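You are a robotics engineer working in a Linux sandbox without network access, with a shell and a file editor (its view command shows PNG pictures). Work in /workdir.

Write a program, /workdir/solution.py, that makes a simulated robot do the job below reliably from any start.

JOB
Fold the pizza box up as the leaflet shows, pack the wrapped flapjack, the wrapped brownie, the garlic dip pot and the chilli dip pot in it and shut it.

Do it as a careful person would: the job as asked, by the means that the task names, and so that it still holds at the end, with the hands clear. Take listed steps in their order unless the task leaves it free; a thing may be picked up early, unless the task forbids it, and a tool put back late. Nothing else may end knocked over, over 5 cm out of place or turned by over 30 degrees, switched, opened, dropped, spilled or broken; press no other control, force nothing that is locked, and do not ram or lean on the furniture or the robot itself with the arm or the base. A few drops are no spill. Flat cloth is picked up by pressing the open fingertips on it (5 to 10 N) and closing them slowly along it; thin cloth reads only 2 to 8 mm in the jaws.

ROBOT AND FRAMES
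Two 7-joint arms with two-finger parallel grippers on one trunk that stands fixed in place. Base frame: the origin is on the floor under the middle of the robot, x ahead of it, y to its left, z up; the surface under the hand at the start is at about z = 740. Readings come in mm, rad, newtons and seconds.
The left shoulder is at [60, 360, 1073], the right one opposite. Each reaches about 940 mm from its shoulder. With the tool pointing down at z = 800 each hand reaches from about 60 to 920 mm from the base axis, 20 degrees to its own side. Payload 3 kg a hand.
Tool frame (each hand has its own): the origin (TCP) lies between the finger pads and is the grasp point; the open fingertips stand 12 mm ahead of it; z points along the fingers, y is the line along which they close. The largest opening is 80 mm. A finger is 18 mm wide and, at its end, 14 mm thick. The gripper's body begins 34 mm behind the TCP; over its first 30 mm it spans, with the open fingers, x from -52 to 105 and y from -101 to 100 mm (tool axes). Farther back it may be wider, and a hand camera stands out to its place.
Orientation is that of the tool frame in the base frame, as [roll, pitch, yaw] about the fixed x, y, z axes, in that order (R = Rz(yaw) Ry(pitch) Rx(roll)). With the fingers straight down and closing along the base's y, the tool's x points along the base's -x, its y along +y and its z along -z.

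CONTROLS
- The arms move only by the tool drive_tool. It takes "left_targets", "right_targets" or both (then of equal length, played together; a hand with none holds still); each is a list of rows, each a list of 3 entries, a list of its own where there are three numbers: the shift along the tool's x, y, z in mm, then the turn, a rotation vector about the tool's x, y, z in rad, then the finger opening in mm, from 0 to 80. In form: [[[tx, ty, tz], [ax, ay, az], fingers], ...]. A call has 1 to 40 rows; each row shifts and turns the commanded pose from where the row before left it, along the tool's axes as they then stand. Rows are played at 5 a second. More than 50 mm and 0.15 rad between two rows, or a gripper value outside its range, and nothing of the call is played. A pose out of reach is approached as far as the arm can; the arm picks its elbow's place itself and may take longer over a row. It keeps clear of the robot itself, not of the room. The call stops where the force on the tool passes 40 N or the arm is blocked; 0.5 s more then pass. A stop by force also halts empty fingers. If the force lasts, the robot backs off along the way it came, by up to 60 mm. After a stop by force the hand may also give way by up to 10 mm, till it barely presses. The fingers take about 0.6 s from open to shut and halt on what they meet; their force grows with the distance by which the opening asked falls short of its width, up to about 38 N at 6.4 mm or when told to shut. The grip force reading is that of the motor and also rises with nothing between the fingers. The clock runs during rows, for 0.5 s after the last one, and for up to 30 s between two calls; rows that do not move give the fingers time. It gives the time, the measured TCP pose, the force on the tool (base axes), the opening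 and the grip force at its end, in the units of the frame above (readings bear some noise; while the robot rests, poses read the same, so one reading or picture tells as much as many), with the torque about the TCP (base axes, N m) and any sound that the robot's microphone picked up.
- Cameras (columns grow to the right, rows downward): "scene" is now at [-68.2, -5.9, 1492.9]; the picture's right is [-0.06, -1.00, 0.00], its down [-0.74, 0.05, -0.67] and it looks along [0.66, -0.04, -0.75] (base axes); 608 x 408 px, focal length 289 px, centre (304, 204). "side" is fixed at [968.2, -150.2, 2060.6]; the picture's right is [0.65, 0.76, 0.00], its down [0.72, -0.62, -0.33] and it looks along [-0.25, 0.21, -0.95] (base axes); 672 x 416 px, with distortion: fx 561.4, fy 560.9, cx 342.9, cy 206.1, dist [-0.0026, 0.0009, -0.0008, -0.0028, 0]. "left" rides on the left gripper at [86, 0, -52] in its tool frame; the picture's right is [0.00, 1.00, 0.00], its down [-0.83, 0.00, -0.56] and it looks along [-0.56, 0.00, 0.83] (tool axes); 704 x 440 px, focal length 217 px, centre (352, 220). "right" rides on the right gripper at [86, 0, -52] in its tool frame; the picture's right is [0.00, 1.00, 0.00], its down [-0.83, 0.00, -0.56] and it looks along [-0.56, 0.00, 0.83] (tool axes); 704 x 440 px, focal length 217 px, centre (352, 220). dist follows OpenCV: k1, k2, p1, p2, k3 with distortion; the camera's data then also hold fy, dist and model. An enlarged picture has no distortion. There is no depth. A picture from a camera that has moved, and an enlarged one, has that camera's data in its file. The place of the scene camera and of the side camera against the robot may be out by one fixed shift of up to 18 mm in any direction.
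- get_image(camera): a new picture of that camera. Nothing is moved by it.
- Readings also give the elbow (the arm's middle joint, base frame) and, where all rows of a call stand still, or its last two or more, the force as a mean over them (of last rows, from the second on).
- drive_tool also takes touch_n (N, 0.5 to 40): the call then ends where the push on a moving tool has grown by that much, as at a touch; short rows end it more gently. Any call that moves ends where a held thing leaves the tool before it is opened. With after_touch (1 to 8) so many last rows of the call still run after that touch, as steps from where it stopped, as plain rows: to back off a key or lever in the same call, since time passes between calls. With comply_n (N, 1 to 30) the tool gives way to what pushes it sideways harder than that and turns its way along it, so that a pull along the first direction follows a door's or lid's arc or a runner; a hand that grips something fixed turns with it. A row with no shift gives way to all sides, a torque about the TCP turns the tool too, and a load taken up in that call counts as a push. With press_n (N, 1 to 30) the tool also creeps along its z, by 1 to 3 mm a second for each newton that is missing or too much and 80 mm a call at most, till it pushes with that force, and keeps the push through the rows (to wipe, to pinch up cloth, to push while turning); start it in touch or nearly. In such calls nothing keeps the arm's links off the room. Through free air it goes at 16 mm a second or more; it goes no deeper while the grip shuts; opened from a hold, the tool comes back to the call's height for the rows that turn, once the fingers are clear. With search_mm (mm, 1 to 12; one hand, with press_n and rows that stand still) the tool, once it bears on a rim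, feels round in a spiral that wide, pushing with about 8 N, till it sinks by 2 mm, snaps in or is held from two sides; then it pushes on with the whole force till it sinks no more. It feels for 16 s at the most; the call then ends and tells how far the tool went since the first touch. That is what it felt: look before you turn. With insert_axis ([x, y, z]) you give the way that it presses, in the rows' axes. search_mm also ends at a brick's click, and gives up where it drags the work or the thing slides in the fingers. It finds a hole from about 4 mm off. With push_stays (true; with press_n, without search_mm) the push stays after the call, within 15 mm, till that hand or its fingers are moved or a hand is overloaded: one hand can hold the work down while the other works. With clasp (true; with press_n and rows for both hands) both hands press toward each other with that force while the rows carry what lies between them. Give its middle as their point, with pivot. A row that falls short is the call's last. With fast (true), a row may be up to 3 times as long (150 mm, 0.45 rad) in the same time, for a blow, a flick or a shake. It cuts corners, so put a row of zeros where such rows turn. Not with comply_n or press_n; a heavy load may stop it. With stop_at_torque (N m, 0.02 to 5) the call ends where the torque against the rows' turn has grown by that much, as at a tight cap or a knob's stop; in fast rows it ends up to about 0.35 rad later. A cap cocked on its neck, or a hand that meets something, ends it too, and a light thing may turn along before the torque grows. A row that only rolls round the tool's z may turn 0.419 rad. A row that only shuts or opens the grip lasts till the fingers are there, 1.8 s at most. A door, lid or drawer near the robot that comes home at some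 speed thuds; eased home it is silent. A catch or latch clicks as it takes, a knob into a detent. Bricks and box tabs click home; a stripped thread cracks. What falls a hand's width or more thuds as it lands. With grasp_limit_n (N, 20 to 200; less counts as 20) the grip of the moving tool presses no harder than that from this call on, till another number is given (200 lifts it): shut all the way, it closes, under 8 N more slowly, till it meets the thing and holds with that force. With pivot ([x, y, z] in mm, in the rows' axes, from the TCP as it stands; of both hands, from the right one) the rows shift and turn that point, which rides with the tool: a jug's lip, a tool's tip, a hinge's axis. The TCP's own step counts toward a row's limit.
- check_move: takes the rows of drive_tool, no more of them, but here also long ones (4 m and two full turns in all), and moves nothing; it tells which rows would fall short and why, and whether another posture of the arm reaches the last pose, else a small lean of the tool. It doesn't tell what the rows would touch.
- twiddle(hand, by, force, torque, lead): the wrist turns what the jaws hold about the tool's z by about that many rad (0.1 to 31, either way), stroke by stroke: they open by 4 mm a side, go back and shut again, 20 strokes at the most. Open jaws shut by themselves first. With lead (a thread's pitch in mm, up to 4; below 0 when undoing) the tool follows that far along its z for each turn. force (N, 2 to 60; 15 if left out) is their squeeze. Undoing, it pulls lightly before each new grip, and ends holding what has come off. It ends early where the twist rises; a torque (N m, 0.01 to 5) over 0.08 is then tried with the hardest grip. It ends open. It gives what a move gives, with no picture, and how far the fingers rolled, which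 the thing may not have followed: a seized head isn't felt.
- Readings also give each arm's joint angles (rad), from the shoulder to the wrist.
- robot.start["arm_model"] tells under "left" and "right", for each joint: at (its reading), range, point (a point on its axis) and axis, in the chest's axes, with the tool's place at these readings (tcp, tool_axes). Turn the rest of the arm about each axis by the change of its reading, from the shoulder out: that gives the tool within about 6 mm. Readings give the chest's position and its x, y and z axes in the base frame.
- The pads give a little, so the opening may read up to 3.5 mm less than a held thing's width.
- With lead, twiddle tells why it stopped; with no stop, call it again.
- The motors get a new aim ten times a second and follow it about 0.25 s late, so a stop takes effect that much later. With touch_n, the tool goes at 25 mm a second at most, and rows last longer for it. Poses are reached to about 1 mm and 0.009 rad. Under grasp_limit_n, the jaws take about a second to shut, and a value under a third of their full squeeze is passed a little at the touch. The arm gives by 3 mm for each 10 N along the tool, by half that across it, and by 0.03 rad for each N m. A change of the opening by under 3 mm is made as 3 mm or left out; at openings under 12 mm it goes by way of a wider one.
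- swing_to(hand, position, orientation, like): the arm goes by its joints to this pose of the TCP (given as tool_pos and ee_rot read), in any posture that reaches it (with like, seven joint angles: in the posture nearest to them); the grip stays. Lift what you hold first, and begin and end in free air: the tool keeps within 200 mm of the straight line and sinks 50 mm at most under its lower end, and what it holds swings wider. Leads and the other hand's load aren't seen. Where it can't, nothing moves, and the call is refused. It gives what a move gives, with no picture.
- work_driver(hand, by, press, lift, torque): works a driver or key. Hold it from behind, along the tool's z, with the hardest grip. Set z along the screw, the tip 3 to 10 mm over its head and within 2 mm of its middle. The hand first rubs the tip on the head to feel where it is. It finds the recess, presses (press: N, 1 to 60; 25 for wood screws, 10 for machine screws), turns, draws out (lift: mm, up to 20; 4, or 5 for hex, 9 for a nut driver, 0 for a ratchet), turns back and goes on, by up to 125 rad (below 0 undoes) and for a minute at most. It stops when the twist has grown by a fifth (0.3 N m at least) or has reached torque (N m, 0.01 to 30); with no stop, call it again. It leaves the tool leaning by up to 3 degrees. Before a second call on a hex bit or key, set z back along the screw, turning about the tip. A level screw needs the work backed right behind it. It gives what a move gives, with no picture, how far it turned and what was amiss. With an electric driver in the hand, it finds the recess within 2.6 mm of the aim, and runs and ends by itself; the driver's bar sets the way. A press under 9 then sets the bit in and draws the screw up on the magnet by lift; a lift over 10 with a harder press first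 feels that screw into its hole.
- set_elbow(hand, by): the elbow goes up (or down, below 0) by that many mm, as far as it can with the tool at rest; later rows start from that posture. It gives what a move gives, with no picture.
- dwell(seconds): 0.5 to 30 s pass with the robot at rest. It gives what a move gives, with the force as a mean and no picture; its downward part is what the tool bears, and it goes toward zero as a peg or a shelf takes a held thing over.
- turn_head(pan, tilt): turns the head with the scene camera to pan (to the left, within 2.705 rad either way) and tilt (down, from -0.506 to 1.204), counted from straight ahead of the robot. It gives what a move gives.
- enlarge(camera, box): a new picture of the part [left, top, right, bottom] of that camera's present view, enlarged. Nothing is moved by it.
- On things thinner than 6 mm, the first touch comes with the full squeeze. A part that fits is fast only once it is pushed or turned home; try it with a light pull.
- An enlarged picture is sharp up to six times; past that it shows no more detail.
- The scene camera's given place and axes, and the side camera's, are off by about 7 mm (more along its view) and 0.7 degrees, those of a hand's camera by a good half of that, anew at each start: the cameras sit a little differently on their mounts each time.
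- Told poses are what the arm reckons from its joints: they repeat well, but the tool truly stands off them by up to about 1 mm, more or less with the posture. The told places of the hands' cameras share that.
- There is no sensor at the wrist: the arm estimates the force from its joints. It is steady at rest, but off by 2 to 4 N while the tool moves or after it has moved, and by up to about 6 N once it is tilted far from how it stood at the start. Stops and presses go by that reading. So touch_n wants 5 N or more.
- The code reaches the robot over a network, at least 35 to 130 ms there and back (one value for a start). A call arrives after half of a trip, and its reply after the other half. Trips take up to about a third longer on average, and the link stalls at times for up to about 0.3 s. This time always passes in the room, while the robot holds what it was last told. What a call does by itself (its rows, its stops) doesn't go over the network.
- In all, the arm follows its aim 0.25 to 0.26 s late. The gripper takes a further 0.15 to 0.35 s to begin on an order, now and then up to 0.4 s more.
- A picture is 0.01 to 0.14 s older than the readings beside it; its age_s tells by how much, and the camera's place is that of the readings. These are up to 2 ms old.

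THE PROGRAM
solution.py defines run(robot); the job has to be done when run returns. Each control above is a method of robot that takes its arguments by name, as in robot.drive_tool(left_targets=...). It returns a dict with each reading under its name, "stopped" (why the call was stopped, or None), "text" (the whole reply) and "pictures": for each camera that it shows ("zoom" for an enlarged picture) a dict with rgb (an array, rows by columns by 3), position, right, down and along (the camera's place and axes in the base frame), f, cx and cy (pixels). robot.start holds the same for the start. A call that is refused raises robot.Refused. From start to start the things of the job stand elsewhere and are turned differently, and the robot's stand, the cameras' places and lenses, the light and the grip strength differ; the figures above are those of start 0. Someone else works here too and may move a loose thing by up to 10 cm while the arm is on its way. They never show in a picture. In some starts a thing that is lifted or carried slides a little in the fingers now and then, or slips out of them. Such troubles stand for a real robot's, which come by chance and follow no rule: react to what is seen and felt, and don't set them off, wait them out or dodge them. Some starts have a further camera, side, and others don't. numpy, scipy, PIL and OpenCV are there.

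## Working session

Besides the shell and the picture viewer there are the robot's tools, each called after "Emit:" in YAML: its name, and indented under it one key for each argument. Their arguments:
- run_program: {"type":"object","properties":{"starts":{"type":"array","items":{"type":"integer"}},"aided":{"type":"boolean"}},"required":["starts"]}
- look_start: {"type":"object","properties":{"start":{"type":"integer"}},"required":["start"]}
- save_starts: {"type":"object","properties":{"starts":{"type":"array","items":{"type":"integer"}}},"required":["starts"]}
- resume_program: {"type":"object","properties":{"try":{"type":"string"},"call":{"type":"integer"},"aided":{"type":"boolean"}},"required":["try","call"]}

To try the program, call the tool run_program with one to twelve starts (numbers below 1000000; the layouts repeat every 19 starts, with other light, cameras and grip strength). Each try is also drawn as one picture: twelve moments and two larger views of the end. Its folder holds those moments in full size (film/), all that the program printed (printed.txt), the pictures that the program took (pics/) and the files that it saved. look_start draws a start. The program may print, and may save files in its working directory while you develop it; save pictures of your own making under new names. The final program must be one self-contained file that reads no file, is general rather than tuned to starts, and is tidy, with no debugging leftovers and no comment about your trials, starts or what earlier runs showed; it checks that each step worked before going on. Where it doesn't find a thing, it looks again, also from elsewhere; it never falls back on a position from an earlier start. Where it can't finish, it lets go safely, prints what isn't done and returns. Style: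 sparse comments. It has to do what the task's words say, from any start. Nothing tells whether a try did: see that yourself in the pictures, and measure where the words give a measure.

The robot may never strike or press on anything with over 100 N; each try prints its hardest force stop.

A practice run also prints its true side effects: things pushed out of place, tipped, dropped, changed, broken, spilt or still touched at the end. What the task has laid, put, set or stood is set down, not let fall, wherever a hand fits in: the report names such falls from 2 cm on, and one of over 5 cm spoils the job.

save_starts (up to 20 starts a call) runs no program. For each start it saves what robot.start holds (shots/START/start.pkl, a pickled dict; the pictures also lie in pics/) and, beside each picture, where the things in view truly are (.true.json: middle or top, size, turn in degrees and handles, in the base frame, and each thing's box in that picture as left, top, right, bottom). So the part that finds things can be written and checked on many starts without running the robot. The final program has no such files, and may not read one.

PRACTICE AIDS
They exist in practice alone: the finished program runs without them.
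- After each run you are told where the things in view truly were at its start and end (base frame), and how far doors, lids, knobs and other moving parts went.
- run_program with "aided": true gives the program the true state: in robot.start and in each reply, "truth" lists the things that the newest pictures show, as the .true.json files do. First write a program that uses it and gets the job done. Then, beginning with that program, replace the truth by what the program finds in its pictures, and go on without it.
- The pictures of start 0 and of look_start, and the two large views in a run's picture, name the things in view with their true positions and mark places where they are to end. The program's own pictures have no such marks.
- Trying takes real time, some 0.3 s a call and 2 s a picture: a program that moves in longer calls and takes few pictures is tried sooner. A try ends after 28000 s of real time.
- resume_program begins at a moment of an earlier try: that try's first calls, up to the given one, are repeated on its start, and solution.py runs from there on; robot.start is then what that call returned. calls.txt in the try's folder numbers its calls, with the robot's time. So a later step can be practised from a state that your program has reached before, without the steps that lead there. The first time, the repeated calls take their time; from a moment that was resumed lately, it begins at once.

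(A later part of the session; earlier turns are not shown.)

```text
food counted: stopped in row 7 (right hand): the force on the tool passed its limit at 40 N (the readings are 
The box is folded, packed and shut.

start 15: the program ran to its end; ended at 729 s after 473 calls; force stops 2, the hardest at 40 N; side effects: none; picture: runs/071_start15/film.png
truly, at the start (base frame, mm): pizza box middle [622.0, 104.0, 741.0], turned 6.0 degrees; wrapped flapjack middle [499.0, -250.0, 761.0], turned 132.0 degrees; pizza box inside top [622.0, 106.0, 743.0], turned 6.0 degrees; wrapped brownie middle [442.0, -302.0, 763.0], turned 132.0 degrees; garlic dip pot middle [587.0, -227.0, 765.0], turned 132.0 degrees; chilli dip pot middle [531.0, -164.0, 765.0], turned 132.0 degrees; green board middle [500.0, -249.0, 745.0], turned 132.0 degrees; small flame crown middle [515.0, -460.0, 757.0], turned -90.0 degrees; burner cap middle [595.0, -460.0, 748.0], turned -90.0 degrees; burner head middle [550.0, -570.0, 765.0], turned -90.0 degrees; drip dish middle [375.0, -535.0, 749.0], turned -90.0 degrees; pizza box left side middle [512.0, 91.0, 741.0], turned to 0.0 degrees (shut 90.0, open 0.0); pizza box left front ear middle [525.0, -25.0, 741.0], turned to 0.0 degrees (shut 90.0, open 0.0); pizza box left back ear middle [499.0, 206.0, 741.0], turned to 0.0 degrees (shut 90.0, open 0.0); pizza box inner wall middle [640.0, -57.0, 741.0], turned to 0.0 degrees (shut 90.0, open 0.0); pizza box front wall middle [635.0, -12.0, 741.0], turned to -0.0 degrees (shut 90.0, open 0.0)
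truly, at the end (base frame, mm): pizza box middle [499.0, 60.0, 741.0], turned 8.0 degrees; wrapped flapjack middle [466.0, 32.0, 754.0], turned 98.0 degrees; pizza box inside top [499.0, 62.0, 743.0], turned 8.0 degrees; wrapped brownie middle [532.0, 111.0, 756.0], turned 98.0 degrees; garlic dip pot middle [456.0, 112.0, 758.0], turned 145.0 degrees; chilli dip pot middle [536.0, 33.0, 758.0], turned 124.0 degrees; pizza box wall top middle [512.0, -32.0, 781.0], turned to 80.3 degrees (shut 90.0, open 0.0); pizza box inner wall middle [511.0, -29.0, 763.0], turned to 98.5 degrees (shut 90.0, open 0.0); pizza box front wall middle [512.0, -36.0, 761.0], turned to 89.3 degrees (shut 90.0, open 0.0); pizza box lid flap middle [511.0, -24.0, 762.0], turned to 85.2 degrees (shut 90.0, open 0.0); pizza box back wall middle [486.0, 157.0, 761.0], turned to 86.9 degrees (shut 90.0, open 0.0); pizza box left front ear middle [445.0, -41.0, 761.0], turned to 89.5 degrees (shut 90.0, open 0.0); pizza box right back ear middle [555.0, 162.0, 761.0], turned to 89.3 degrees (shut 90.0, open 0.0); pizza box right front ear middle [578.0, -23.0, 761.0], turned to 89.5 degrees (shut 90.0, open 0.0); pizza box left back ear middle [418.0, 144.0, 761.0], turned to 89.3 degrees (shut 90.0, open 0.0); pizza box lid middle [498.0, 67.0, 779.0], turned to 94.2 degrees (shut 90.0, open 0.0)
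truly, parts that move: pizza box left side turns from 90 (shut) to 0 (open) degrees: 0 at the start, 0 to 158.2 on the way, 90 at the end; pizza box left front ear turns from 90 (shut) to 0 (open) degrees: 0 at the start, -68.4 to 156.9 on the way, 89.5 at the end; pizza box left back ear turns from 90 (shut) to 0 (open) degrees: 0 at the start, -71.2 to 155.3 on the way, 89.3 at the end; pizza box inner wall turns from 90 (shut) to 0 (open) degrees: 0 at the start, 0 to 108.9 on the way, 98.5 at the end; pizza box front wall turns from 90 (shut) to 0 (open) degrees: -0 at the start, -0 to 90.9 on the way, 89.3 at the end; pizza box left lid wing turns from 90 (shut) to 0 (open) degrees: 0 at the start, 0 to 172 on the way, 98.5 at the end; pizza box lid turns from 90 (shut) to 0 (open) degrees: 0 at the start, -1.5 to 94.2 on the way, 94.2 at the end; pizza box back wall turns from 90 (shut) to 0 (open) degrees: 0 at the start, -2.5 to 90.7 on the way, 86.9 at the end
moving the box: stopped in row 26 (right hand): the force on the tool passed its limit at 40 N (the readings a
moving the box: stopped in row 8 (right hand): the force on the tool passed its limit at 40 N (the readings ar
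The box is folded, packed and shut.

start 17: the program ran to its end; ended at 646 s after 421 calls; force stops 0; side effects: none; picture: runs/071_start17/film.png
truly, at the start (base frame, mm): pizza box middle [631.0, 217.0, 741.0], turned 125.0 degrees; wrapped flapjack middle [607.0, -171.0, 761.0], turned -108.0 degrees; pizza box inside top [630.0, 216.0, 743.0], turned 125.0 degrees; wrapped brownie middle [680.0, -195.0, 763.0], turned -108.0 degrees; garlic dip pot middle [544.0, -105.0, 765.0], turned -108.0 degrees; chilli dip pot middle [517.0, -185.0, 765.0], turned -108.0 degrees; pizza box right back ear middle [473.0, 241.0, 741.0], turned to 0.0 degrees (shut 90.0, open 0.0); pizza box back wall middle [536.0, 150.0, 741.0], turned to 0.0 degrees (shut 90.0, open 0.0); pizza box right side middle [567.0, 308.0, 741.0], turned to 0.0 degrees (shut 90.0, open 0.0); pizza box right lid wing middle [385.0, 168.0, 741.0], turned to 0.0 degrees (shut 90.0, open 0.0); pizza box lid middle [446.0, 86.0, 741.0], turned to 0.0 degrees (shut 90.0, open 0.0); pizza box left back ear middle [601.0, 60.0, 741.0], turned to 0.0 degrees (shut 90.0, open 0.0); green board middle [606.0, -170.0, 745.0], turned -108.0 degrees; pizza box left lid wing middle [502.0, 1.0, 741.0], turned to 0.0 degrees (shut 90.0, open 0.0); pizza box left side middle [695.0, 126.0, 741.0], turned to 0.0 degrees (shut 90.0, open 0.0); pizza box right front ear middle [664.0, 375.0, 741.0], turned to 0.0 degrees (shut 90.0, open 0.0)
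truly, at the end (base frame, mm): pizza box middle [463.0, 91.0, 741.0], turned 8.0 degrees; wrapped flapjack middle [428.0, 59.0, 754.0], turned -82.0 degrees; pizza box inside top [463.0, 93.0, 743.0], turned 8.0 degrees; wrapped brownie middle [496.0, 136.0, 756.0], turned -82.0 degrees; garlic dip pot middle [420.0, 141.0, 758.0], turned -90.0 degrees; chilli dip pot middle [502.0, 61.0, 758.0], turned -116.0 degrees; pizza box wall top middle [476.0, -2.0, 781.0], turned to 78.2 degrees (shut 90.0, open 0.0); pizza box right back ear middle [519.0, 193.0, 761.0], turned to 89.3 degrees (shut 90.0, open 0.0); pizza box front wall middle [476.0, -5.0, 761.0], turned to 89.4 degrees (shut 90.0, open 0.0); pizza box inner wall middle [475.0, 2.0, 763.0], turned to 100.6 degrees (shut 90.0, open 0.0); pizza box lid flap middle [474.0, 6.0, 761.0], turned to 85.1 degrees (shut 90.0, open 0.0); pizza box back wall middle [450.0, 188.0, 761.0], turned to 86.9 degrees (shut 90.0, open 0.0); pizza box right front ear middle [542.0, 7.0, 761.0], turned to 89.5 degrees (shut 90.0, open 0.0); pizza box left front ear middle [409.0, -11.0, 761.0], turned to 89.5 degrees (shut 90.0, open 0.0); pizza box lid middle [462.0, 98.0, 778.0], turned to 94.4 degrees (shut 90.0, open 0.0); pizza box right lid wing middle [546.0, 107.0, 764.0], turned to 98.2 degrees (shut 90.0, open 0.0)
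truly, parts that move: pizza box right back ear turns from 90 (shut) to 0 (open) degrees: 0 at the start, -72.1 to 157.5 on the way, 89.3 at the end; pizza box back wall turns from 90 (shut) to 0 (open) degrees: 0 at the start, -2.6 to 90.7 on the way, 86.9 at the end; pizza box right side turns from 90 (shut) to 0 (open) degrees: 0 at the start, 0 to 158.5 on the way, 89.9 at the end; pizza box right lid wing turns from 90 (shut) to 0 (open) degrees: 0 at the start, 0 to 172 on the way, 98.2 at the end; pizza box lid turns from 90 (shut) to 0 (open) degrees: 0 at the start, -2.2 to 94.4 on the way, 94.4 at the end; pizza box left back ear turns from 90 (shut) to 0 (open) degrees: 0 at the start, -70.8 to 158.5 on the way, 89.3 at the end; pizza box left lid wing turns from 90 (shut) to 0 (open) degrees: 0 at the start, 0 to 171.8 on the way, 96.7 at the end; pizza box left side turns from 90 (shut) to 0 (open) degrees: 0 at the start, 0 to 158.1 on the way, 90.1 at the end
The box is folded, packed and shut.

start 18: the program ran to its end; ended at 722 s after 482 calls; force stops 3, the hardest at 61 N; side effects: none; picture: runs/071_start18/film.png
truly, at the start (base frame, mm): pizza box middle [593.0, 166.0, 741.0], turned 28.0 degrees; wrapped flapjack middle [594.0, -229.0, 761.0], turned -44.0 degrees; pizza box inside top [592.0, 167.0, 743.0], turned 28.0 degrees; wrapped brownie middle [647.0, -173.0, 763.0], turned -44.0 degrees; garlic dip pot middle [508.0, -259.0, 765.0], turned -44.0 degrees; chilli dip pot middle [569.0, -316.0, 765.0], turned -44.0 degrees; pizza box left side middle [495.0, 113.0, 741.0], turned to 0.0 degrees (shut 90.0, open 0.0); pizza box left back ear middle [441.0, 214.0, 741.0], turned to 0.0 degrees (shut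 90.0, open 0.0); pizza box back wall middle [538.0, 268.0, 741.0], turned to 0.0 degrees (shut 90.0, open 0.0); pizza box left front ear middle [551.0, 10.0, 741.0], turned to 0.0 degrees (shut 90.0, open 0.0); small flame crown middle [515.0, -410.0, 757.0], turned -90.0 degrees; pizza box front wall middle [648.0, 63.0, 741.0], turned to -0.0 degrees (shut 90.0, open 0.0); burner cap middle [595.0, -410.0, 748.0], turned -90.0 degrees; green board middle [594.0, -229.0, 745.0], turned -44.0 degrees; pizza box wall top middle [659.0, 43.0, 741.0], turned to 0.0 degrees (shut 90.0, open 0.0); pizza box inner wall middle [670.0, 23.0, 741.0], turned to 0.0 degrees (shut 90.0, open 0.0)
truly, at the end (base frame, mm): pizza box middle [493.0, 49.0, 741.0], turned 0.0 degrees; wrapped flapjack middle [468.0, 27.0, 754.0], turned -80.0 degrees; pizza box inside top [493.0, 51.0, 743.0], turned 0.0 degrees; wrapped brownie middle [535.0, 89.0, 756.0], turned -91.0 degrees; garlic dip pot middle [458.0, 107.0, 758.0], turned -43.0 degrees; chilli dip pot middle [527.0, 15.0, 758.0], turned -60.0 degrees; pizza box lid flap middle [493.0, 95.0, 957.0], turned to 4.7 degrees (shut 90.0, open 0.0); pizza box lid middle [493.0, 135.0, 859.0], turned to 56.9 degrees (shut 90.0, open 0.0); pizza box right lid wing middle [578.0, 121.0, 856.0], turned to 97.8 degrees (shut 90.0, open 0.0); pizza box left lid wing middle [408.0, 120.0, 856.0], turned to 98.7 degrees (shut 90.0, open 0.0); pizza box wall top middle [494.0, -44.0, 781.0], turned to 76.9 degrees (shut 90.0, open 0.0); pizza box inner wall middle [494.0, -41.0, 763.0], turned to 101.7 degrees (shut 90.0, open 0.0); pizza box front wall middle [494.0, -48.0, 761.0], turned to 89.4 degrees (shut 90.0, open 0.0); pizza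 box back wall middle [493.0, 157.0, 757.0], turned to 54.4 degrees (shut 90.0, open 0.0); pizza box right front ear middle [561.0, -44.0, 760.0], turned to 89.5 degrees (shut 90.0, open 0.0); pizza box left front ear middle [427.0, -45.0, 760.0], turned to 89.5 degrees (shut 90.0, open 0.0)
truly, parts that move: pizza box left side turns from 90 (shut) to 0 (open) degrees: 0 at the start, 0 to 148.1 on the way, 91.1 at the end; pizza box left back ear turns from 90 (shut) to 0 (open) degrees: 0 at the start, -34.6 to 161.3 on the way, 101.5 at the end; pizza box back wall turns from 90 (shut) to 0 (open) degrees: 0 at the start, -2.4 to 90.7 on the way, 54.4 at the end; pizza box left front ear turns from 90 (shut) to 0 (open) degrees: 0 at the start, -34.6 to 156.8 on the way, 89.5 at the end; pizza box front wall turns from 90 (shut) to 0 (open) degrees: -0 at the start, -0 to 91.7 on the way, 89.4 at the end; pizza box wall top turns from 90 (shut) to 0 (open) degrees: 0 at the start, 0 to 94.5 on the way, 76.9 at the end; pizza box inner wall turns from 90 (shut) to 0 (open) degrees: 0 at the start, 0 to 108.6 on the way, 101.7 at the end; pizza box lid turns from 90 (shut) to 0 (open) degrees: 0 at the start, -1.6 to 92.1 on the way, 56.9 at the end
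lid shut: stopped in row 9 (left hand): the force on the tool passed its limit at 54 N (the readings are from 
lid shut: stopped in row 9 (left hand): the force on the tool passed its limit at 61 N (the readings are from 
lid shut: stopped in row 9 (left hand): the force on the tool passed its limit at 55 N (the readings are from 
Not done: lid shut

start 20: the program ran to its end; ended at 642 s after 432 calls; force stops 1, the hardest at 40 N; side effects: none; picture: runs/071_start20/film.png
truly, at the start (base frame, mm): pizza box middle [602.0, 187.0, 741.0], turned 29.0 degrees; wrapped flapjack middle [574.0, -168.0, 761.0], turned 142.0 degrees; pizza box inside top [601.0, 189.0, 743.0], turned 29.0 degrees; wrapped brownie middle [526.0, -228.0, 763.0], turned 142.0 degrees; garlic dip pot middle [657.0, -131.0, 765.0], turned 142.0 degrees; chilli dip pot middle [591.0, -79.0, 765.0], turned 142.0 degrees; pizza box back wall middle [545.0, 289.0, 741.0], turned to 0.0 degrees (shut 90.0, open 0.0); small flame crown middle [515.0, -360.0, 757.0], turned -90.0 degrees; pizza box right back ear middle [642.0, 342.0, 741.0], turned to 0.0 degrees (shut 90.0, open 0.0); pizza box right side middle [699.0, 242.0, 741.0], turned to 0.0 degrees (shut 90.0, open 0.0); burner cap middle [595.0, -360.0, 748.0], turned -90.0 degrees; pizza box left back ear middle [449.0, 233.0, 741.0], turned to 0.0 degrees (shut 90.0, open 0.0); pizza box left side middle [505.0, 133.0, 741.0], turned to 0.0 degrees (shut 90.0, open 0.0); green board middle [575.0, -167.0, 745.0], turned 142.0 degrees; pizza box lid middle [491.0, 385.0, 741.0], turned to 0.0 degrees (shut 90.0, open 0.0); pizza box right lid wing middle [578.0, 438.0, 741.0], turned to 0.0 degrees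 (shut 90.0, open 0.0)
truly, at the end (base frame, mm): pizza box middle [443.0, 108.0, 741.0], turned 6.0 degrees; wrapped flapjack middle [408.0, 80.0, 754.0], turned 96.0 degrees; pizza box inside top [443.0, 109.0, 743.0], turned 6.0 degrees; wrapped brownie middle [479.0, 156.0, 756.0], turned 96.0 degrees; garlic dip pot middle [403.0, 160.0, 758.0], turned 147.0 degrees; chilli dip pot middle [481.0, 78.0, 758.0], turned 132.0 degrees; pizza box wall top middle [453.0, 15.0, 781.0], turned to 78.7 degrees (shut 90.0, open 0.0); pizza box right back ear middle [502.0, 208.0, 761.0], turned to 89.2 degrees (shut 90.0, open 0.0); pizza box right front ear middle [520.0, 22.0, 761.0], turned to 89.5 degrees (shut 90.0, open 0.0); pizza box inner wall middle [453.0, 18.0, 763.0], turned to 100.1 degrees (shut 90.0, open 0.0); pizza box front wall middle [453.0, 11.0, 761.0], turned to 89.4 degrees (shut 90.0, open 0.0); pizza box lid flap middle [452.0, 23.0, 763.0], turned to 85.5 degrees (shut 90.0, open 0.0); pizza box back wall middle [433.0, 205.0, 761.0], turned to 86.9 degrees (shut 90.0, open 0.0); pizza box lid middle [442.0, 115.0, 779.0], turned to 93.9 degrees (shut 90.0, open 0.0); pizza box right lid wing middle [528.0, 121.0, 764.0], turned to 96.5 degrees (shut 90.0, open 0.0); pizza box left front ear middle [386.0, 8.0, 761.0], turned to 89.5 degrees (shut 90.0, open 0.0)
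truly, parts that move: pizza box back wall turns from 90 (shut) to 0 (open) degrees: 0 at the start, -2.5 to 90.7 on the way, 86.9 at the end; pizza box right back ear turns from 90 (shut) to 0 (open) degrees: 0 at the start, -69 to 153.9 on the way, 89.2 at the end; pizza box right side turns from 90 (shut) to 0 (open) degrees: 0 at the start, 0 to 157.5 on the way, 89.1 at the end; pizza box left back ear turns from 90 (shut) to 0 (open) degrees: 0 at the start, -68.7 to 158.9 on the way, 89.3 at the end; pizza box left side turns from 90 (shut) to 0 (open) degrees: 0 at the start, 0 to 157.5 on the way, 90 at the end; pizza box lid turns from 90 (shut) to 0 (open) degrees: 0 at the start, -1.9 to 93.9 on the way, 93.9 at the end; pizza box right lid wing turns from 90 (shut) to 0 (open) degrees: 0 at the start, 0 to 172 on the way, 96.5 at the end; pizza box left front ear turns from 90 (shut) to 0 (open) degrees: 0 at the start, -68.8 to 158.1 on the way, 89.5 at the end
moving the box: stopped in row 23 (right hand): the force on the tool passed its limit at 40 N (the readings a
The box is folded, packed and shut.

start 24: the program ran to its end; ended at 389 s after 254 calls; force stops 0; side effects: none; picture: runs/071_start24/film.png
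truly, at the start (base frame, mm): pizza box middle [626.0, 213.0, 741.0], turned 34.0 degrees; wrapped flapjack middle [630.0, -80.0, 761.0], turned -95.0 degrees; pizza box inside top [625.0, 215.0, 743.0], turned 34.0 degrees; wrapped brownie middle [706.0, -86.0, 763.0], turned -95.0 degrees; garlic dip pot middle [552.0, -31.0, 765.0], turned -95.0 degrees; chilli dip pot middle [546.0, -115.0, 765.0], turned -95.0 degrees; small flame crown middle [565.0, -360.0, 757.0], turned -90.0 degrees; burner cap middle [645.0, -360.0, 748.0], turned -90.0 degrees; pizza box right side middle [718.0, 275.0, 741.0], turned to 0.0 degrees (shut 90.0, open 0.0); pizza box back wall middle [561.0, 310.0, 741.0], turned to 0.0 degrees (shut 90.0, open 0.0); pizza box right back ear middle [654.0, 371.0, 741.0], turned to 0.0 degrees (shut 90.0, open 0.0); burner head middle [600.0, -470.0, 765.0], turned -90.0 degrees; pizza box left side middle [534.0, 151.0, 741.0], turned to 0.0 degrees (shut 90.0, open 0.0); pizza box front wall middle [691.0, 117.0, 741.0], turned to -0.0 degrees (shut 90.0, open 0.0); pizza box left back ear middle [470.0, 247.0, 741.0], turned to 0.0 degrees (shut 90.0, open 0.0); pizza box right front ear middle [783.0, 177.0, 741.0], turned to 0.0 degrees (shut 90.0, open 0.0)
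truly, at the end (base frame, mm): pizza box middle [533.0, 225.0, 742.0], turned -9.0 degrees; wrapped flapjack middle [630.0, -80.0, 761.0], turned -95.0 degrees; pizza box inside top [533.0, 227.0, 743.0], turned -9.0 degrees; wrapped brownie middle [706.0, -86.0, 763.0], turned -95.0 degrees; garlic dip pot middle [552.0, -31.0, 765.0], turned -95.0 degrees; chilli dip pot middle [546.0, -115.0, 765.0], turned -95.0 degrees; pizza box left back ear middle [477.0, 329.0, 763.0], turned to 90.0 degrees (shut 90.0, open 0.0); pizza box right front ear middle [584.0, 122.0, 761.0], turned to 89.5 degrees (shut 90.0, open 0.0); pizza box left front ear middle [449.0, 144.0, 763.0], turned to 89.1 degrees (shut 90.0, open 0.0); pizza box right back ear middle [616.0, 307.0, 761.0], turned to 88.7 degrees (shut 90.0, open 0.0); pizza box inner wall middle [507.0, 66.0, 744.0], turned to 1.4 degrees (shut 90.0, open 0.0); pizza box wall top middle [510.0, 88.0, 742.0], turned to 1.3 degrees (shut 90.0, open 0.0); pizza box front wall middle [514.0, 111.0, 742.0], turned to 1.0 degrees (shut 90.0, open 0.0); pizza box back wall middle [551.0, 340.0, 742.0], turned to -0.0 degrees (shut 90.0, open 0.0); pizza box lid middle [569.0, 450.0, 741.0], turned to 0.0 degrees (shut 90.0, open 0.0); pizza box right side middle [623.0, 211.0, 761.0], turned to 89.7 degrees (shut 90.0, open 0.0)
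truly, parts that move: pizza box right side turns from 90 (shut) to 0 (open) degrees: 0 at the start, 0 to 157.9 on the way, 89.7 at the end; pizza box back wall turns from 90 (shut) to 0 (open) degrees: 0 at the start, -2.4 to 9.2 on the way, -0 at the end; pizza box right back ear turns from 90 (shut) to 0 (open) degrees: 0 at the start, -70 to 154.6 on the way, 88.7 at the end; pizza box left side turns from 90 (shut) to 0 (open) degrees: 0 at the start, 0 to 157.9 on the way, 84.8 at the end; pizza box front wall turns from 90 (shut) to 0 (open) degrees: -0 at the start, -0 to 13.4 on the way, 1 at the end; pizza box left back ear turns from 90 (shut) to 0 (open) degrees: 0 at the start, -70.2 to 158 on the way, 90 at the end; pizza box right front ear turns from 90 (shut) to 0 (open) degrees: 0 at the start, -68.5 to 154.8 on the way, 89.5 at the end; pizza box left lid wing turns from 90 (shut) to 0 (open) degrees: 0 at the start, 0 to 1.4 on the way, 1.4 at the end
Not done: front wall eased, front wall up, front wall rolled over, back wall up, first wing in, second wing in

start 28: the program ran to its end; ended at 779 s after 498 calls; force stops 0; side effects: none; picture: runs/071_start28/film.png
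truly, at the start (base frame, mm): pizza box middle [658.0, 279.0, 741.0], turned 1.0 degrees; wrapped flapjack middle [504.0, -4.0, 761.0], turned -86.0 degrees; pizza box inside top [658.0, 281.0, 743.0], turned 1.0 degrees; wrapped brownie middle [581.0, 1.0, 763.0], turned -86.0 degrees; garlic dip pot middle [421.0, 33.0, 765.0], turned -86.0 degrees; chilli dip pot middle [426.0, -51.0, 765.0], turned -86.0 degrees; pizza box left side middle [547.0, 277.0, 741.0], turned to 0.0 degrees (shut 90.0, open 0.0); burner cap middle [595.0, -260.0, 748.0], turned -90.0 degrees; pizza box left back ear middle [545.0, 393.0, 741.0], turned to 0.0 degrees (shut 90.0, open 0.0); small flame crown middle [515.0, -260.0, 757.0], turned -90.0 degrees; pizza box left front ear middle [548.0, 160.0, 741.0], turned to 0.0 degrees (shut 90.0, open 0.0); pizza box back wall middle [656.0, 395.0, 741.0], turned to 0.0 degrees (shut 90.0, open 0.0); burner head middle [550.0, -370.0, 765.0], turned -90.0 degrees; pizza box front wall middle [659.0, 163.0, 741.0], turned to -0.0 degrees (shut 90.0, open 0.0); pizza box wall top middle [660.0, 140.0, 741.0], turned to 0.0 degrees (shut 90.0, open 0.0); pizza box left lid wing middle [553.0, 507.0, 741.0], turned to 0.0 degrees (shut 90.0, open 0.0)
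truly, at the end (base frame, mm): pizza box middle [403.0, 194.0, 741.0], turned 6.0 degrees; wrapped flapjack middle [367.0, 167.0, 754.0], turned -84.0 degrees; pizza box inside top [403.0, 195.0, 743.0], turned 6.0 degrees; wrapped brownie middle [437.0, 239.0, 756.0], turned -84.0 degrees; garlic dip pot middle [361.0, 246.0, 758.0], turned -70.0 degrees; chilli dip pot middle [437.0, 163.0, 758.0], turned -97.0 degrees; pizza box wall top middle [412.0, 101.0, 781.0], turned to 79.6 degrees (shut 90.0, open 0.0); pizza box right front ear middle [479.0, 107.0, 761.0], turned to 89.5 degrees (shut 90.0, open 0.0); pizza box right back ear middle [462.0, 294.0, 761.0], turned to 89.3 degrees (shut 90.0, open 0.0); pizza box front wall middle [413.0, 97.0, 761.0], turned to 89.3 degrees (shut 90.0, open 0.0); pizza box inner wall middle [412.0, 104.0, 763.0], turned to 99.1 degrees (shut 90.0, open 0.0); pizza box lid flap middle [411.0, 109.0, 762.0], turned to 85.3 degrees (shut 90.0, open 0.0); green board middle [503.0, -4.0, 745.0], turned -86.0 degrees; pizza box back wall middle [393.0, 291.0, 761.0], turned to 86.9 degrees (shut 90.0, open 0.0); pizza box right lid wing middle [487.0, 207.0, 764.0], turned to 96.2 degrees (shut 90.0, open 0.0); pizza box right side middle [494.0, 203.0, 761.0], turned to 90.3 degrees (shut 90.0, open 0.0)
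truly, parts that move: pizza box left side turns from 90 (shut) to 0 (open) degrees: 0 at the start, 0 to 157.6 on the way, 90.2 at the end; pizza box left back ear turns from 90 (shut) to 0 (open) degrees: 0 at the start, -69.1 to 155.3 on the way, 89.3 at the end; pizza box left front ear turns from 90 (shut) to 0 (open) degrees: 0 at the start, -68.5 to 155.2 on the way, 89.5 at the end; pizza box back wall turns from 90 (shut) to 0 (open) degrees: 0 at the start, -2.3 to 90.7 on the way, 86.9 at the end; pizza box front wall turns from 90 (shut) to 0 (open) degrees: -0 at the start, -0 to 91.1 on the way, 89.3 at the end; pizza box wall top turns from 90 (shut) to 0 (open) degrees: 0 at the start, 0 to 98.3 on the way, 79.6 at the end; pizza box left lid wing turns from 90 (shut) to 0 (open) degrees: 0 at the start, 0 to 169 on the way, 94.4 at the end; pizza box inner wall turns from 90 (shut) to 0 (open) degrees: 0 at the start, 0 to 109.5 on the way, 99.1 at the end
garlic dip pot packed: it is not in the jaws
The box is folded, packed and shut.

start 35: the program ran to its end; ended at 665 s after 448 calls; force stops 3, the hardest at 40 N; side effects: none; picture: runs/071_start35/film.png
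truly, at the start (base frame, mm): pizza box middle [574.0, 161.0, 741.0], turned 8.0 degrees; wrapped flapjack middle [536.0, -186.0, 761.0], turned -5.0 degrees; pizza box inside top [574.0, 163.0, 743.0], turned 8.0 degrees; wrapped brownie middle [543.0, -110.0, 763.0], turned -5.0 degrees; garlic dip pot middle [486.0, -263.0, 765.0], turned -5.0 degrees; chilli dip pot middle [570.0, -271.0, 765.0], turned -5.0 degrees; small flame crown middle [515.0, -410.0, 757.0], turned -90.0 degrees; pizza box right side middle [684.0, 176.0, 741.0], turned to 0.0 degrees (shut 90.0, open 0.0); burner cap middle [595.0, -410.0, 748.0], turned -90.0 degrees; pizza box front wall middle [590.0, 46.0, 741.0], turned to -0.0 degrees (shut 90.0, open 0.0); pizza box back wall middle [558.0, 276.0, 741.0], turned to 0.0 degrees (shut 90.0, open 0.0); pizza box right front ear middle [700.0, 60.0, 741.0], turned to 0.0 degrees (shut 90.0, open 0.0); pizza box wall top middle [593.0, 23.0, 741.0], turned to 0.0 degrees (shut 90.0, open 0.0); pizza box right back ear middle [668.0, 290.0, 741.0], turned to 0.0 degrees (shut 90.0, open 0.0); pizza box left side middle [464.0, 146.0, 741.0], turned to 0.0 degrees (shut 90.0, open 0.0); burner head middle [550.0, -520.0, 765.0], turned -90.0 degrees
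truly, at the end (base frame, mm): pizza box middle [471.0, 96.0, 741.0], turned 6.0 degrees; wrapped flapjack middle [436.0, 66.0, 754.0], turned 96.0 degrees; pizza box inside top [471.0, 97.0, 743.0], turned 6.0 degrees; wrapped brownie middle [507.0, 140.0, 756.0], turned 96.0 degrees; garlic dip pot middle [430.0, 149.0, 758.0], turned 27.0 degrees; chilli dip pot middle [509.0, 66.0, 758.0], turned -16.0 degrees; pizza box wall top middle [482.0, 3.0, 781.0], turned to 79.7 degrees (shut 90.0, open 0.0); pizza box right back ear middle [530.0, 196.0, 761.0], turned to 89.2 degrees (shut 90.0, open 0.0); pizza box front wall middle [482.0, -1.0, 761.0], turned to 89.3 degrees (shut 90.0, open 0.0); pizza box inner wall middle [481.0, 7.0, 763.0], turned to 99.0 degrees (shut 90.0, open 0.0); pizza box back wall middle [460.0, 193.0, 761.0], turned to 86.8 degrees (shut 90.0, open 0.0); pizza box lid flap middle [481.0, 11.0, 762.0], turned to 85.4 degrees (shut 90.0, open 0.0); pizza box right front ear middle [549.0, 10.0, 761.0], turned to 89.5 degrees (shut 90.0, open 0.0); pizza box left front ear middle [415.0, -5.0, 761.0], turned to 89.5 degrees (shut 90.0, open 0.0); pizza box lid middle [470.0, 103.0, 779.0], turned to 94.0 degrees (shut 90.0, open 0.0); pizza box left back ear middle [392.0, 181.0, 761.0], turned to 89.3 degrees (shut 90.0, open 0.0)
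truly, parts that move: pizza box right side turns from 90 (shut) to 0 (open) degrees: 0 at the start, 0 to 158.5 on the way, 89.4 at the end; pizza box front wall turns from 90 (shut) to 0 (open) degrees: -0 at the start, -0 to 91.6 on the way, 89.3 at the end; pizza box back wall turns from 90 (shut) to 0 (open) degrees: 0 at the start, -2.5 to 90.7 on the way, 86.8 at the end; pizza box right front ear turns from 90 (shut) to 0 (open) degrees: 0 at the start, -67.5 to 157.6 on the way, 89.5 at the end; pizza box wall top turns from 90 (shut) to 0 (open) degrees: 0 at the start, 0 to 97.7 on the way, 79.7 at the end; pizza box right back ear turns from 90 (shut) to 0 (open) degrees: 0 at the start, -72.2 to 155.5 on the way, 89.2 at the end; pizza box left side turns from 90 (shut) to 0 (open) degrees: 0 at the start, 0 to 152.3 on the way, 90.1 at the end; pizza box left back ear turns from 90 (shut) to 0 (open) degrees: 0 at the start, -51.3 to 157.4 on the way, 89.3 at the end
moving the box: stopped in row 18 (right hand): the force on the tool passed its limit at 40 N (the readings a
moving the box: stopped in row 5 (right hand): the force on the tool passed its limit at 40 N (the readings ar
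moving the box: stopped in row 15 (right hand): the force on the tool passed its limit at 40 N (the readings a
The box is folded, packed and shut.
```

```bash
cd /workdir; W=220 ./R 071_start24 '#### front wall eased' | head -70
```

```text
#### front wall eased @196 t=294.0
[197 298] travel:196<approach:802 l[92 -63 78]F[-1 -1 0]o36 r[-32 -411 229]F[1 1 0]o0g15 
 == glance @198 err [-0.9 0.4 0.3] [1.0] 
[199 302] travel:196<approach:804 l[92 -64 13]F[-1 -1 -1]o36 
[200 303] pinch:807<tip_over:1015 l[92 -64 13]F[-1 -1 -1]o3g20 Rs=90.2
[201 305] tip_over:1017<ease_front:1022 l[92 -78 31]F[-1 0 2]o3g20 box=[529 212 780 -10 20] Bw=-2.2 Fw=12.6 In=3.1 Top=4.4
[202 308] wait:136<tip_over:1018 box=[529 212 778 -10 19]
[203 311] tip_over:1019<ease_front:1022 l[92 -64 13]F[-1 -2 -1]o36 box=[531 227 742 -10 0] Bw=-0.0 Fw=0.9 In=1.4 Top=1.3
[204 315] travel:196<survey:778 l[-142 117 250]F[-1 -1 0]o36 r[-95 -158 250]F[0 0 0]o0g16 
[207 318] travel:196<survey:778 l[-23 138 250]F[-1 0 0]o36 r[24 -139 250]F[1 -1 0]o0g16 
 == survey @210 [530.6 226.8 -9.5] err [-0.4 -0.2 0.5] [1.0] Fw 2/0.9 
[211 322] travel:196<approach:802 l[92 -63 78]F[-1 -1 0]o36 r[-32 -410 229]F[-1 0 1]o0g15 
 == glance @212 err [-0.4 -0.2 0.5] [1.0] 
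[213 325] travel:196<approach:804 l[92 -64 14]F[-1 -1 1]o36 
[214 327] pinch:807<tip_over:1015 l[92 -64 14]F[-1 -1 1]o3g20 
[215 329] tip_over:1017<ease_front:1022 l[93 -78 30]F[-2 0 2]o3g20 box=[529 211 778 -9 19] Bw=-2.4 Fw=12.3 Top=4.1
[216 332] wait:136<tip_over:1018 
[217 335] tip_over:1019<ease_front:1022 l[92 -65 14]F[-1 -1 0]o36 box=[531 226 742 -9 0] Bw=-0.0 Fw=1.0 Top=1.4
[218 339] travel:196<survey:778 l[-142 117 250]F[0 -1 0]o36 r[-94 -158 250]F[0 0 1]o0g15 
[221 341] travel:196<survey:778 l[-22 137 250]F[-1 -1 0]o36 r[24 -139 250]F[0 1 1]o0g16 
 == survey @224 [530.7 226.4 -9.4] err [-0.3 0.4 -0.4] [1.0] Fw 2/1.0 
[225 346] travel:196<approach:802 l[92 -64 78]F[0 0 0]o36 r[-34 -411 230]F[1 1 0]o0g16 
 == glance @226 err [-0.3 0.4 -0.4] [1.0] 
[227 348] travel:196<approach:804 l[93 -65 14]F[-1 0 0]o36 
[228 350] pinch:807<tip_over:1015 l[93 -65 14]F[-1 0 0]o3g20 
[229 352] tip_over:1017<ease_front:1022 l[93 -78 31]F[-2 0 3]o3g20 box=[530 211 780 -9 20] Bw=-2.3 Fw=12.5 In=3.1 Top=4.5
[230 356] wait:136<tip_over:1018 
[231 358] tip_over:1019<ease_front:1022 l[92 -65 15]F[-1 -1 0]o36 box=[532 226 742 -9 0] Bw=-0.0 Fw=0.9 In=1.4 Top=1.3
[232 361] travel:196<survey:778 l[-141 117 251]F[-2 -1 1]o36 r[-95 -157 250]F[1 1 2]o0g15 
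[235 364] travel:196<survey:778 l[-23 137 250]F[-1 0 0]o36 r[24 -138 250]F[1 -1 1]o0g17 
 == survey @238 [531.9 226.2 -9.2] err [-0.1 0.2 -0.2] [1.0] Fw 2/0.9 
[239 367] travel:196<approach:802 l[93 -66 78]F[-1 -1 0]o36 r[-37 -411 229]F[0 1 -1]o0g16 
 == glance @240 err [-0.1 0.2 -0.2] [1.0] 
[241 370] travel:196<approach:804 l[93 -66 14]F[-1 -1 0]o36 
[242 371] pinch:807<tip_over:1015 l[93 -66 14]F[-1 -1 0]o3g20 
[243 373] tip_over:1017<ease_front:1022 l[94 -78 31]F[-1 0 3]o3g20 box=[531 210 782 -9 21] Bw=-2.2 Fw=13.4 In=3.1 Top=4.8
[244 377] wait:136<tip_over:1018 
[245 379] tip_over:1019<ease_front:1022 l[92 -66 14]F[0 0 0]o36 box=[533 225 742 -9 0] Bw=-0.0 Fw=1.0 In=1.4 Top=1.3
[246 383] travel:196<survey:778 l[-142 117 251]F[-1 0 0]o36 r[-97 -158 250]F[0 0 0]o0g16 
[249 386] travel:196<survey:778 l[-22 137 250]F[-1 0 0]o36 r[23 -139 250]F[0 1 1]o0g16 
 == survey @252 [532. 225.2 -9.2] err [-1. 0.2 -0.2] [1.0] Fw 2/1.0 
[253 388] let_go:816 l[-22 138 250]F[-1 0 -1]o50 r[23 -138 250]F[0 1 1]o0g15 
[254 389] let_go:819 l[-22 138 301]F[0 -1 -1]o50 r[24 -138 300]F[0 0 0]o0g16 
PRINT Not done: front wall eased, front wall up, front wall rolled over, back wall up, first wing in, second wing in, flap in, wrapped flapjack packed, wrapped brownie packed, garlic dip pot packed, chilli dip pot packed
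END 389.1 cpu 15 {'box': array([533., 225., 742., -9., 0.]), 'wrapped flapjack': array([630., -80., 761., -95., 0.]), 'wrapped brownie': array([706., -86., 763., -95., 0.]), 'garlic dip pot': array([552., -31., 765., -95
```

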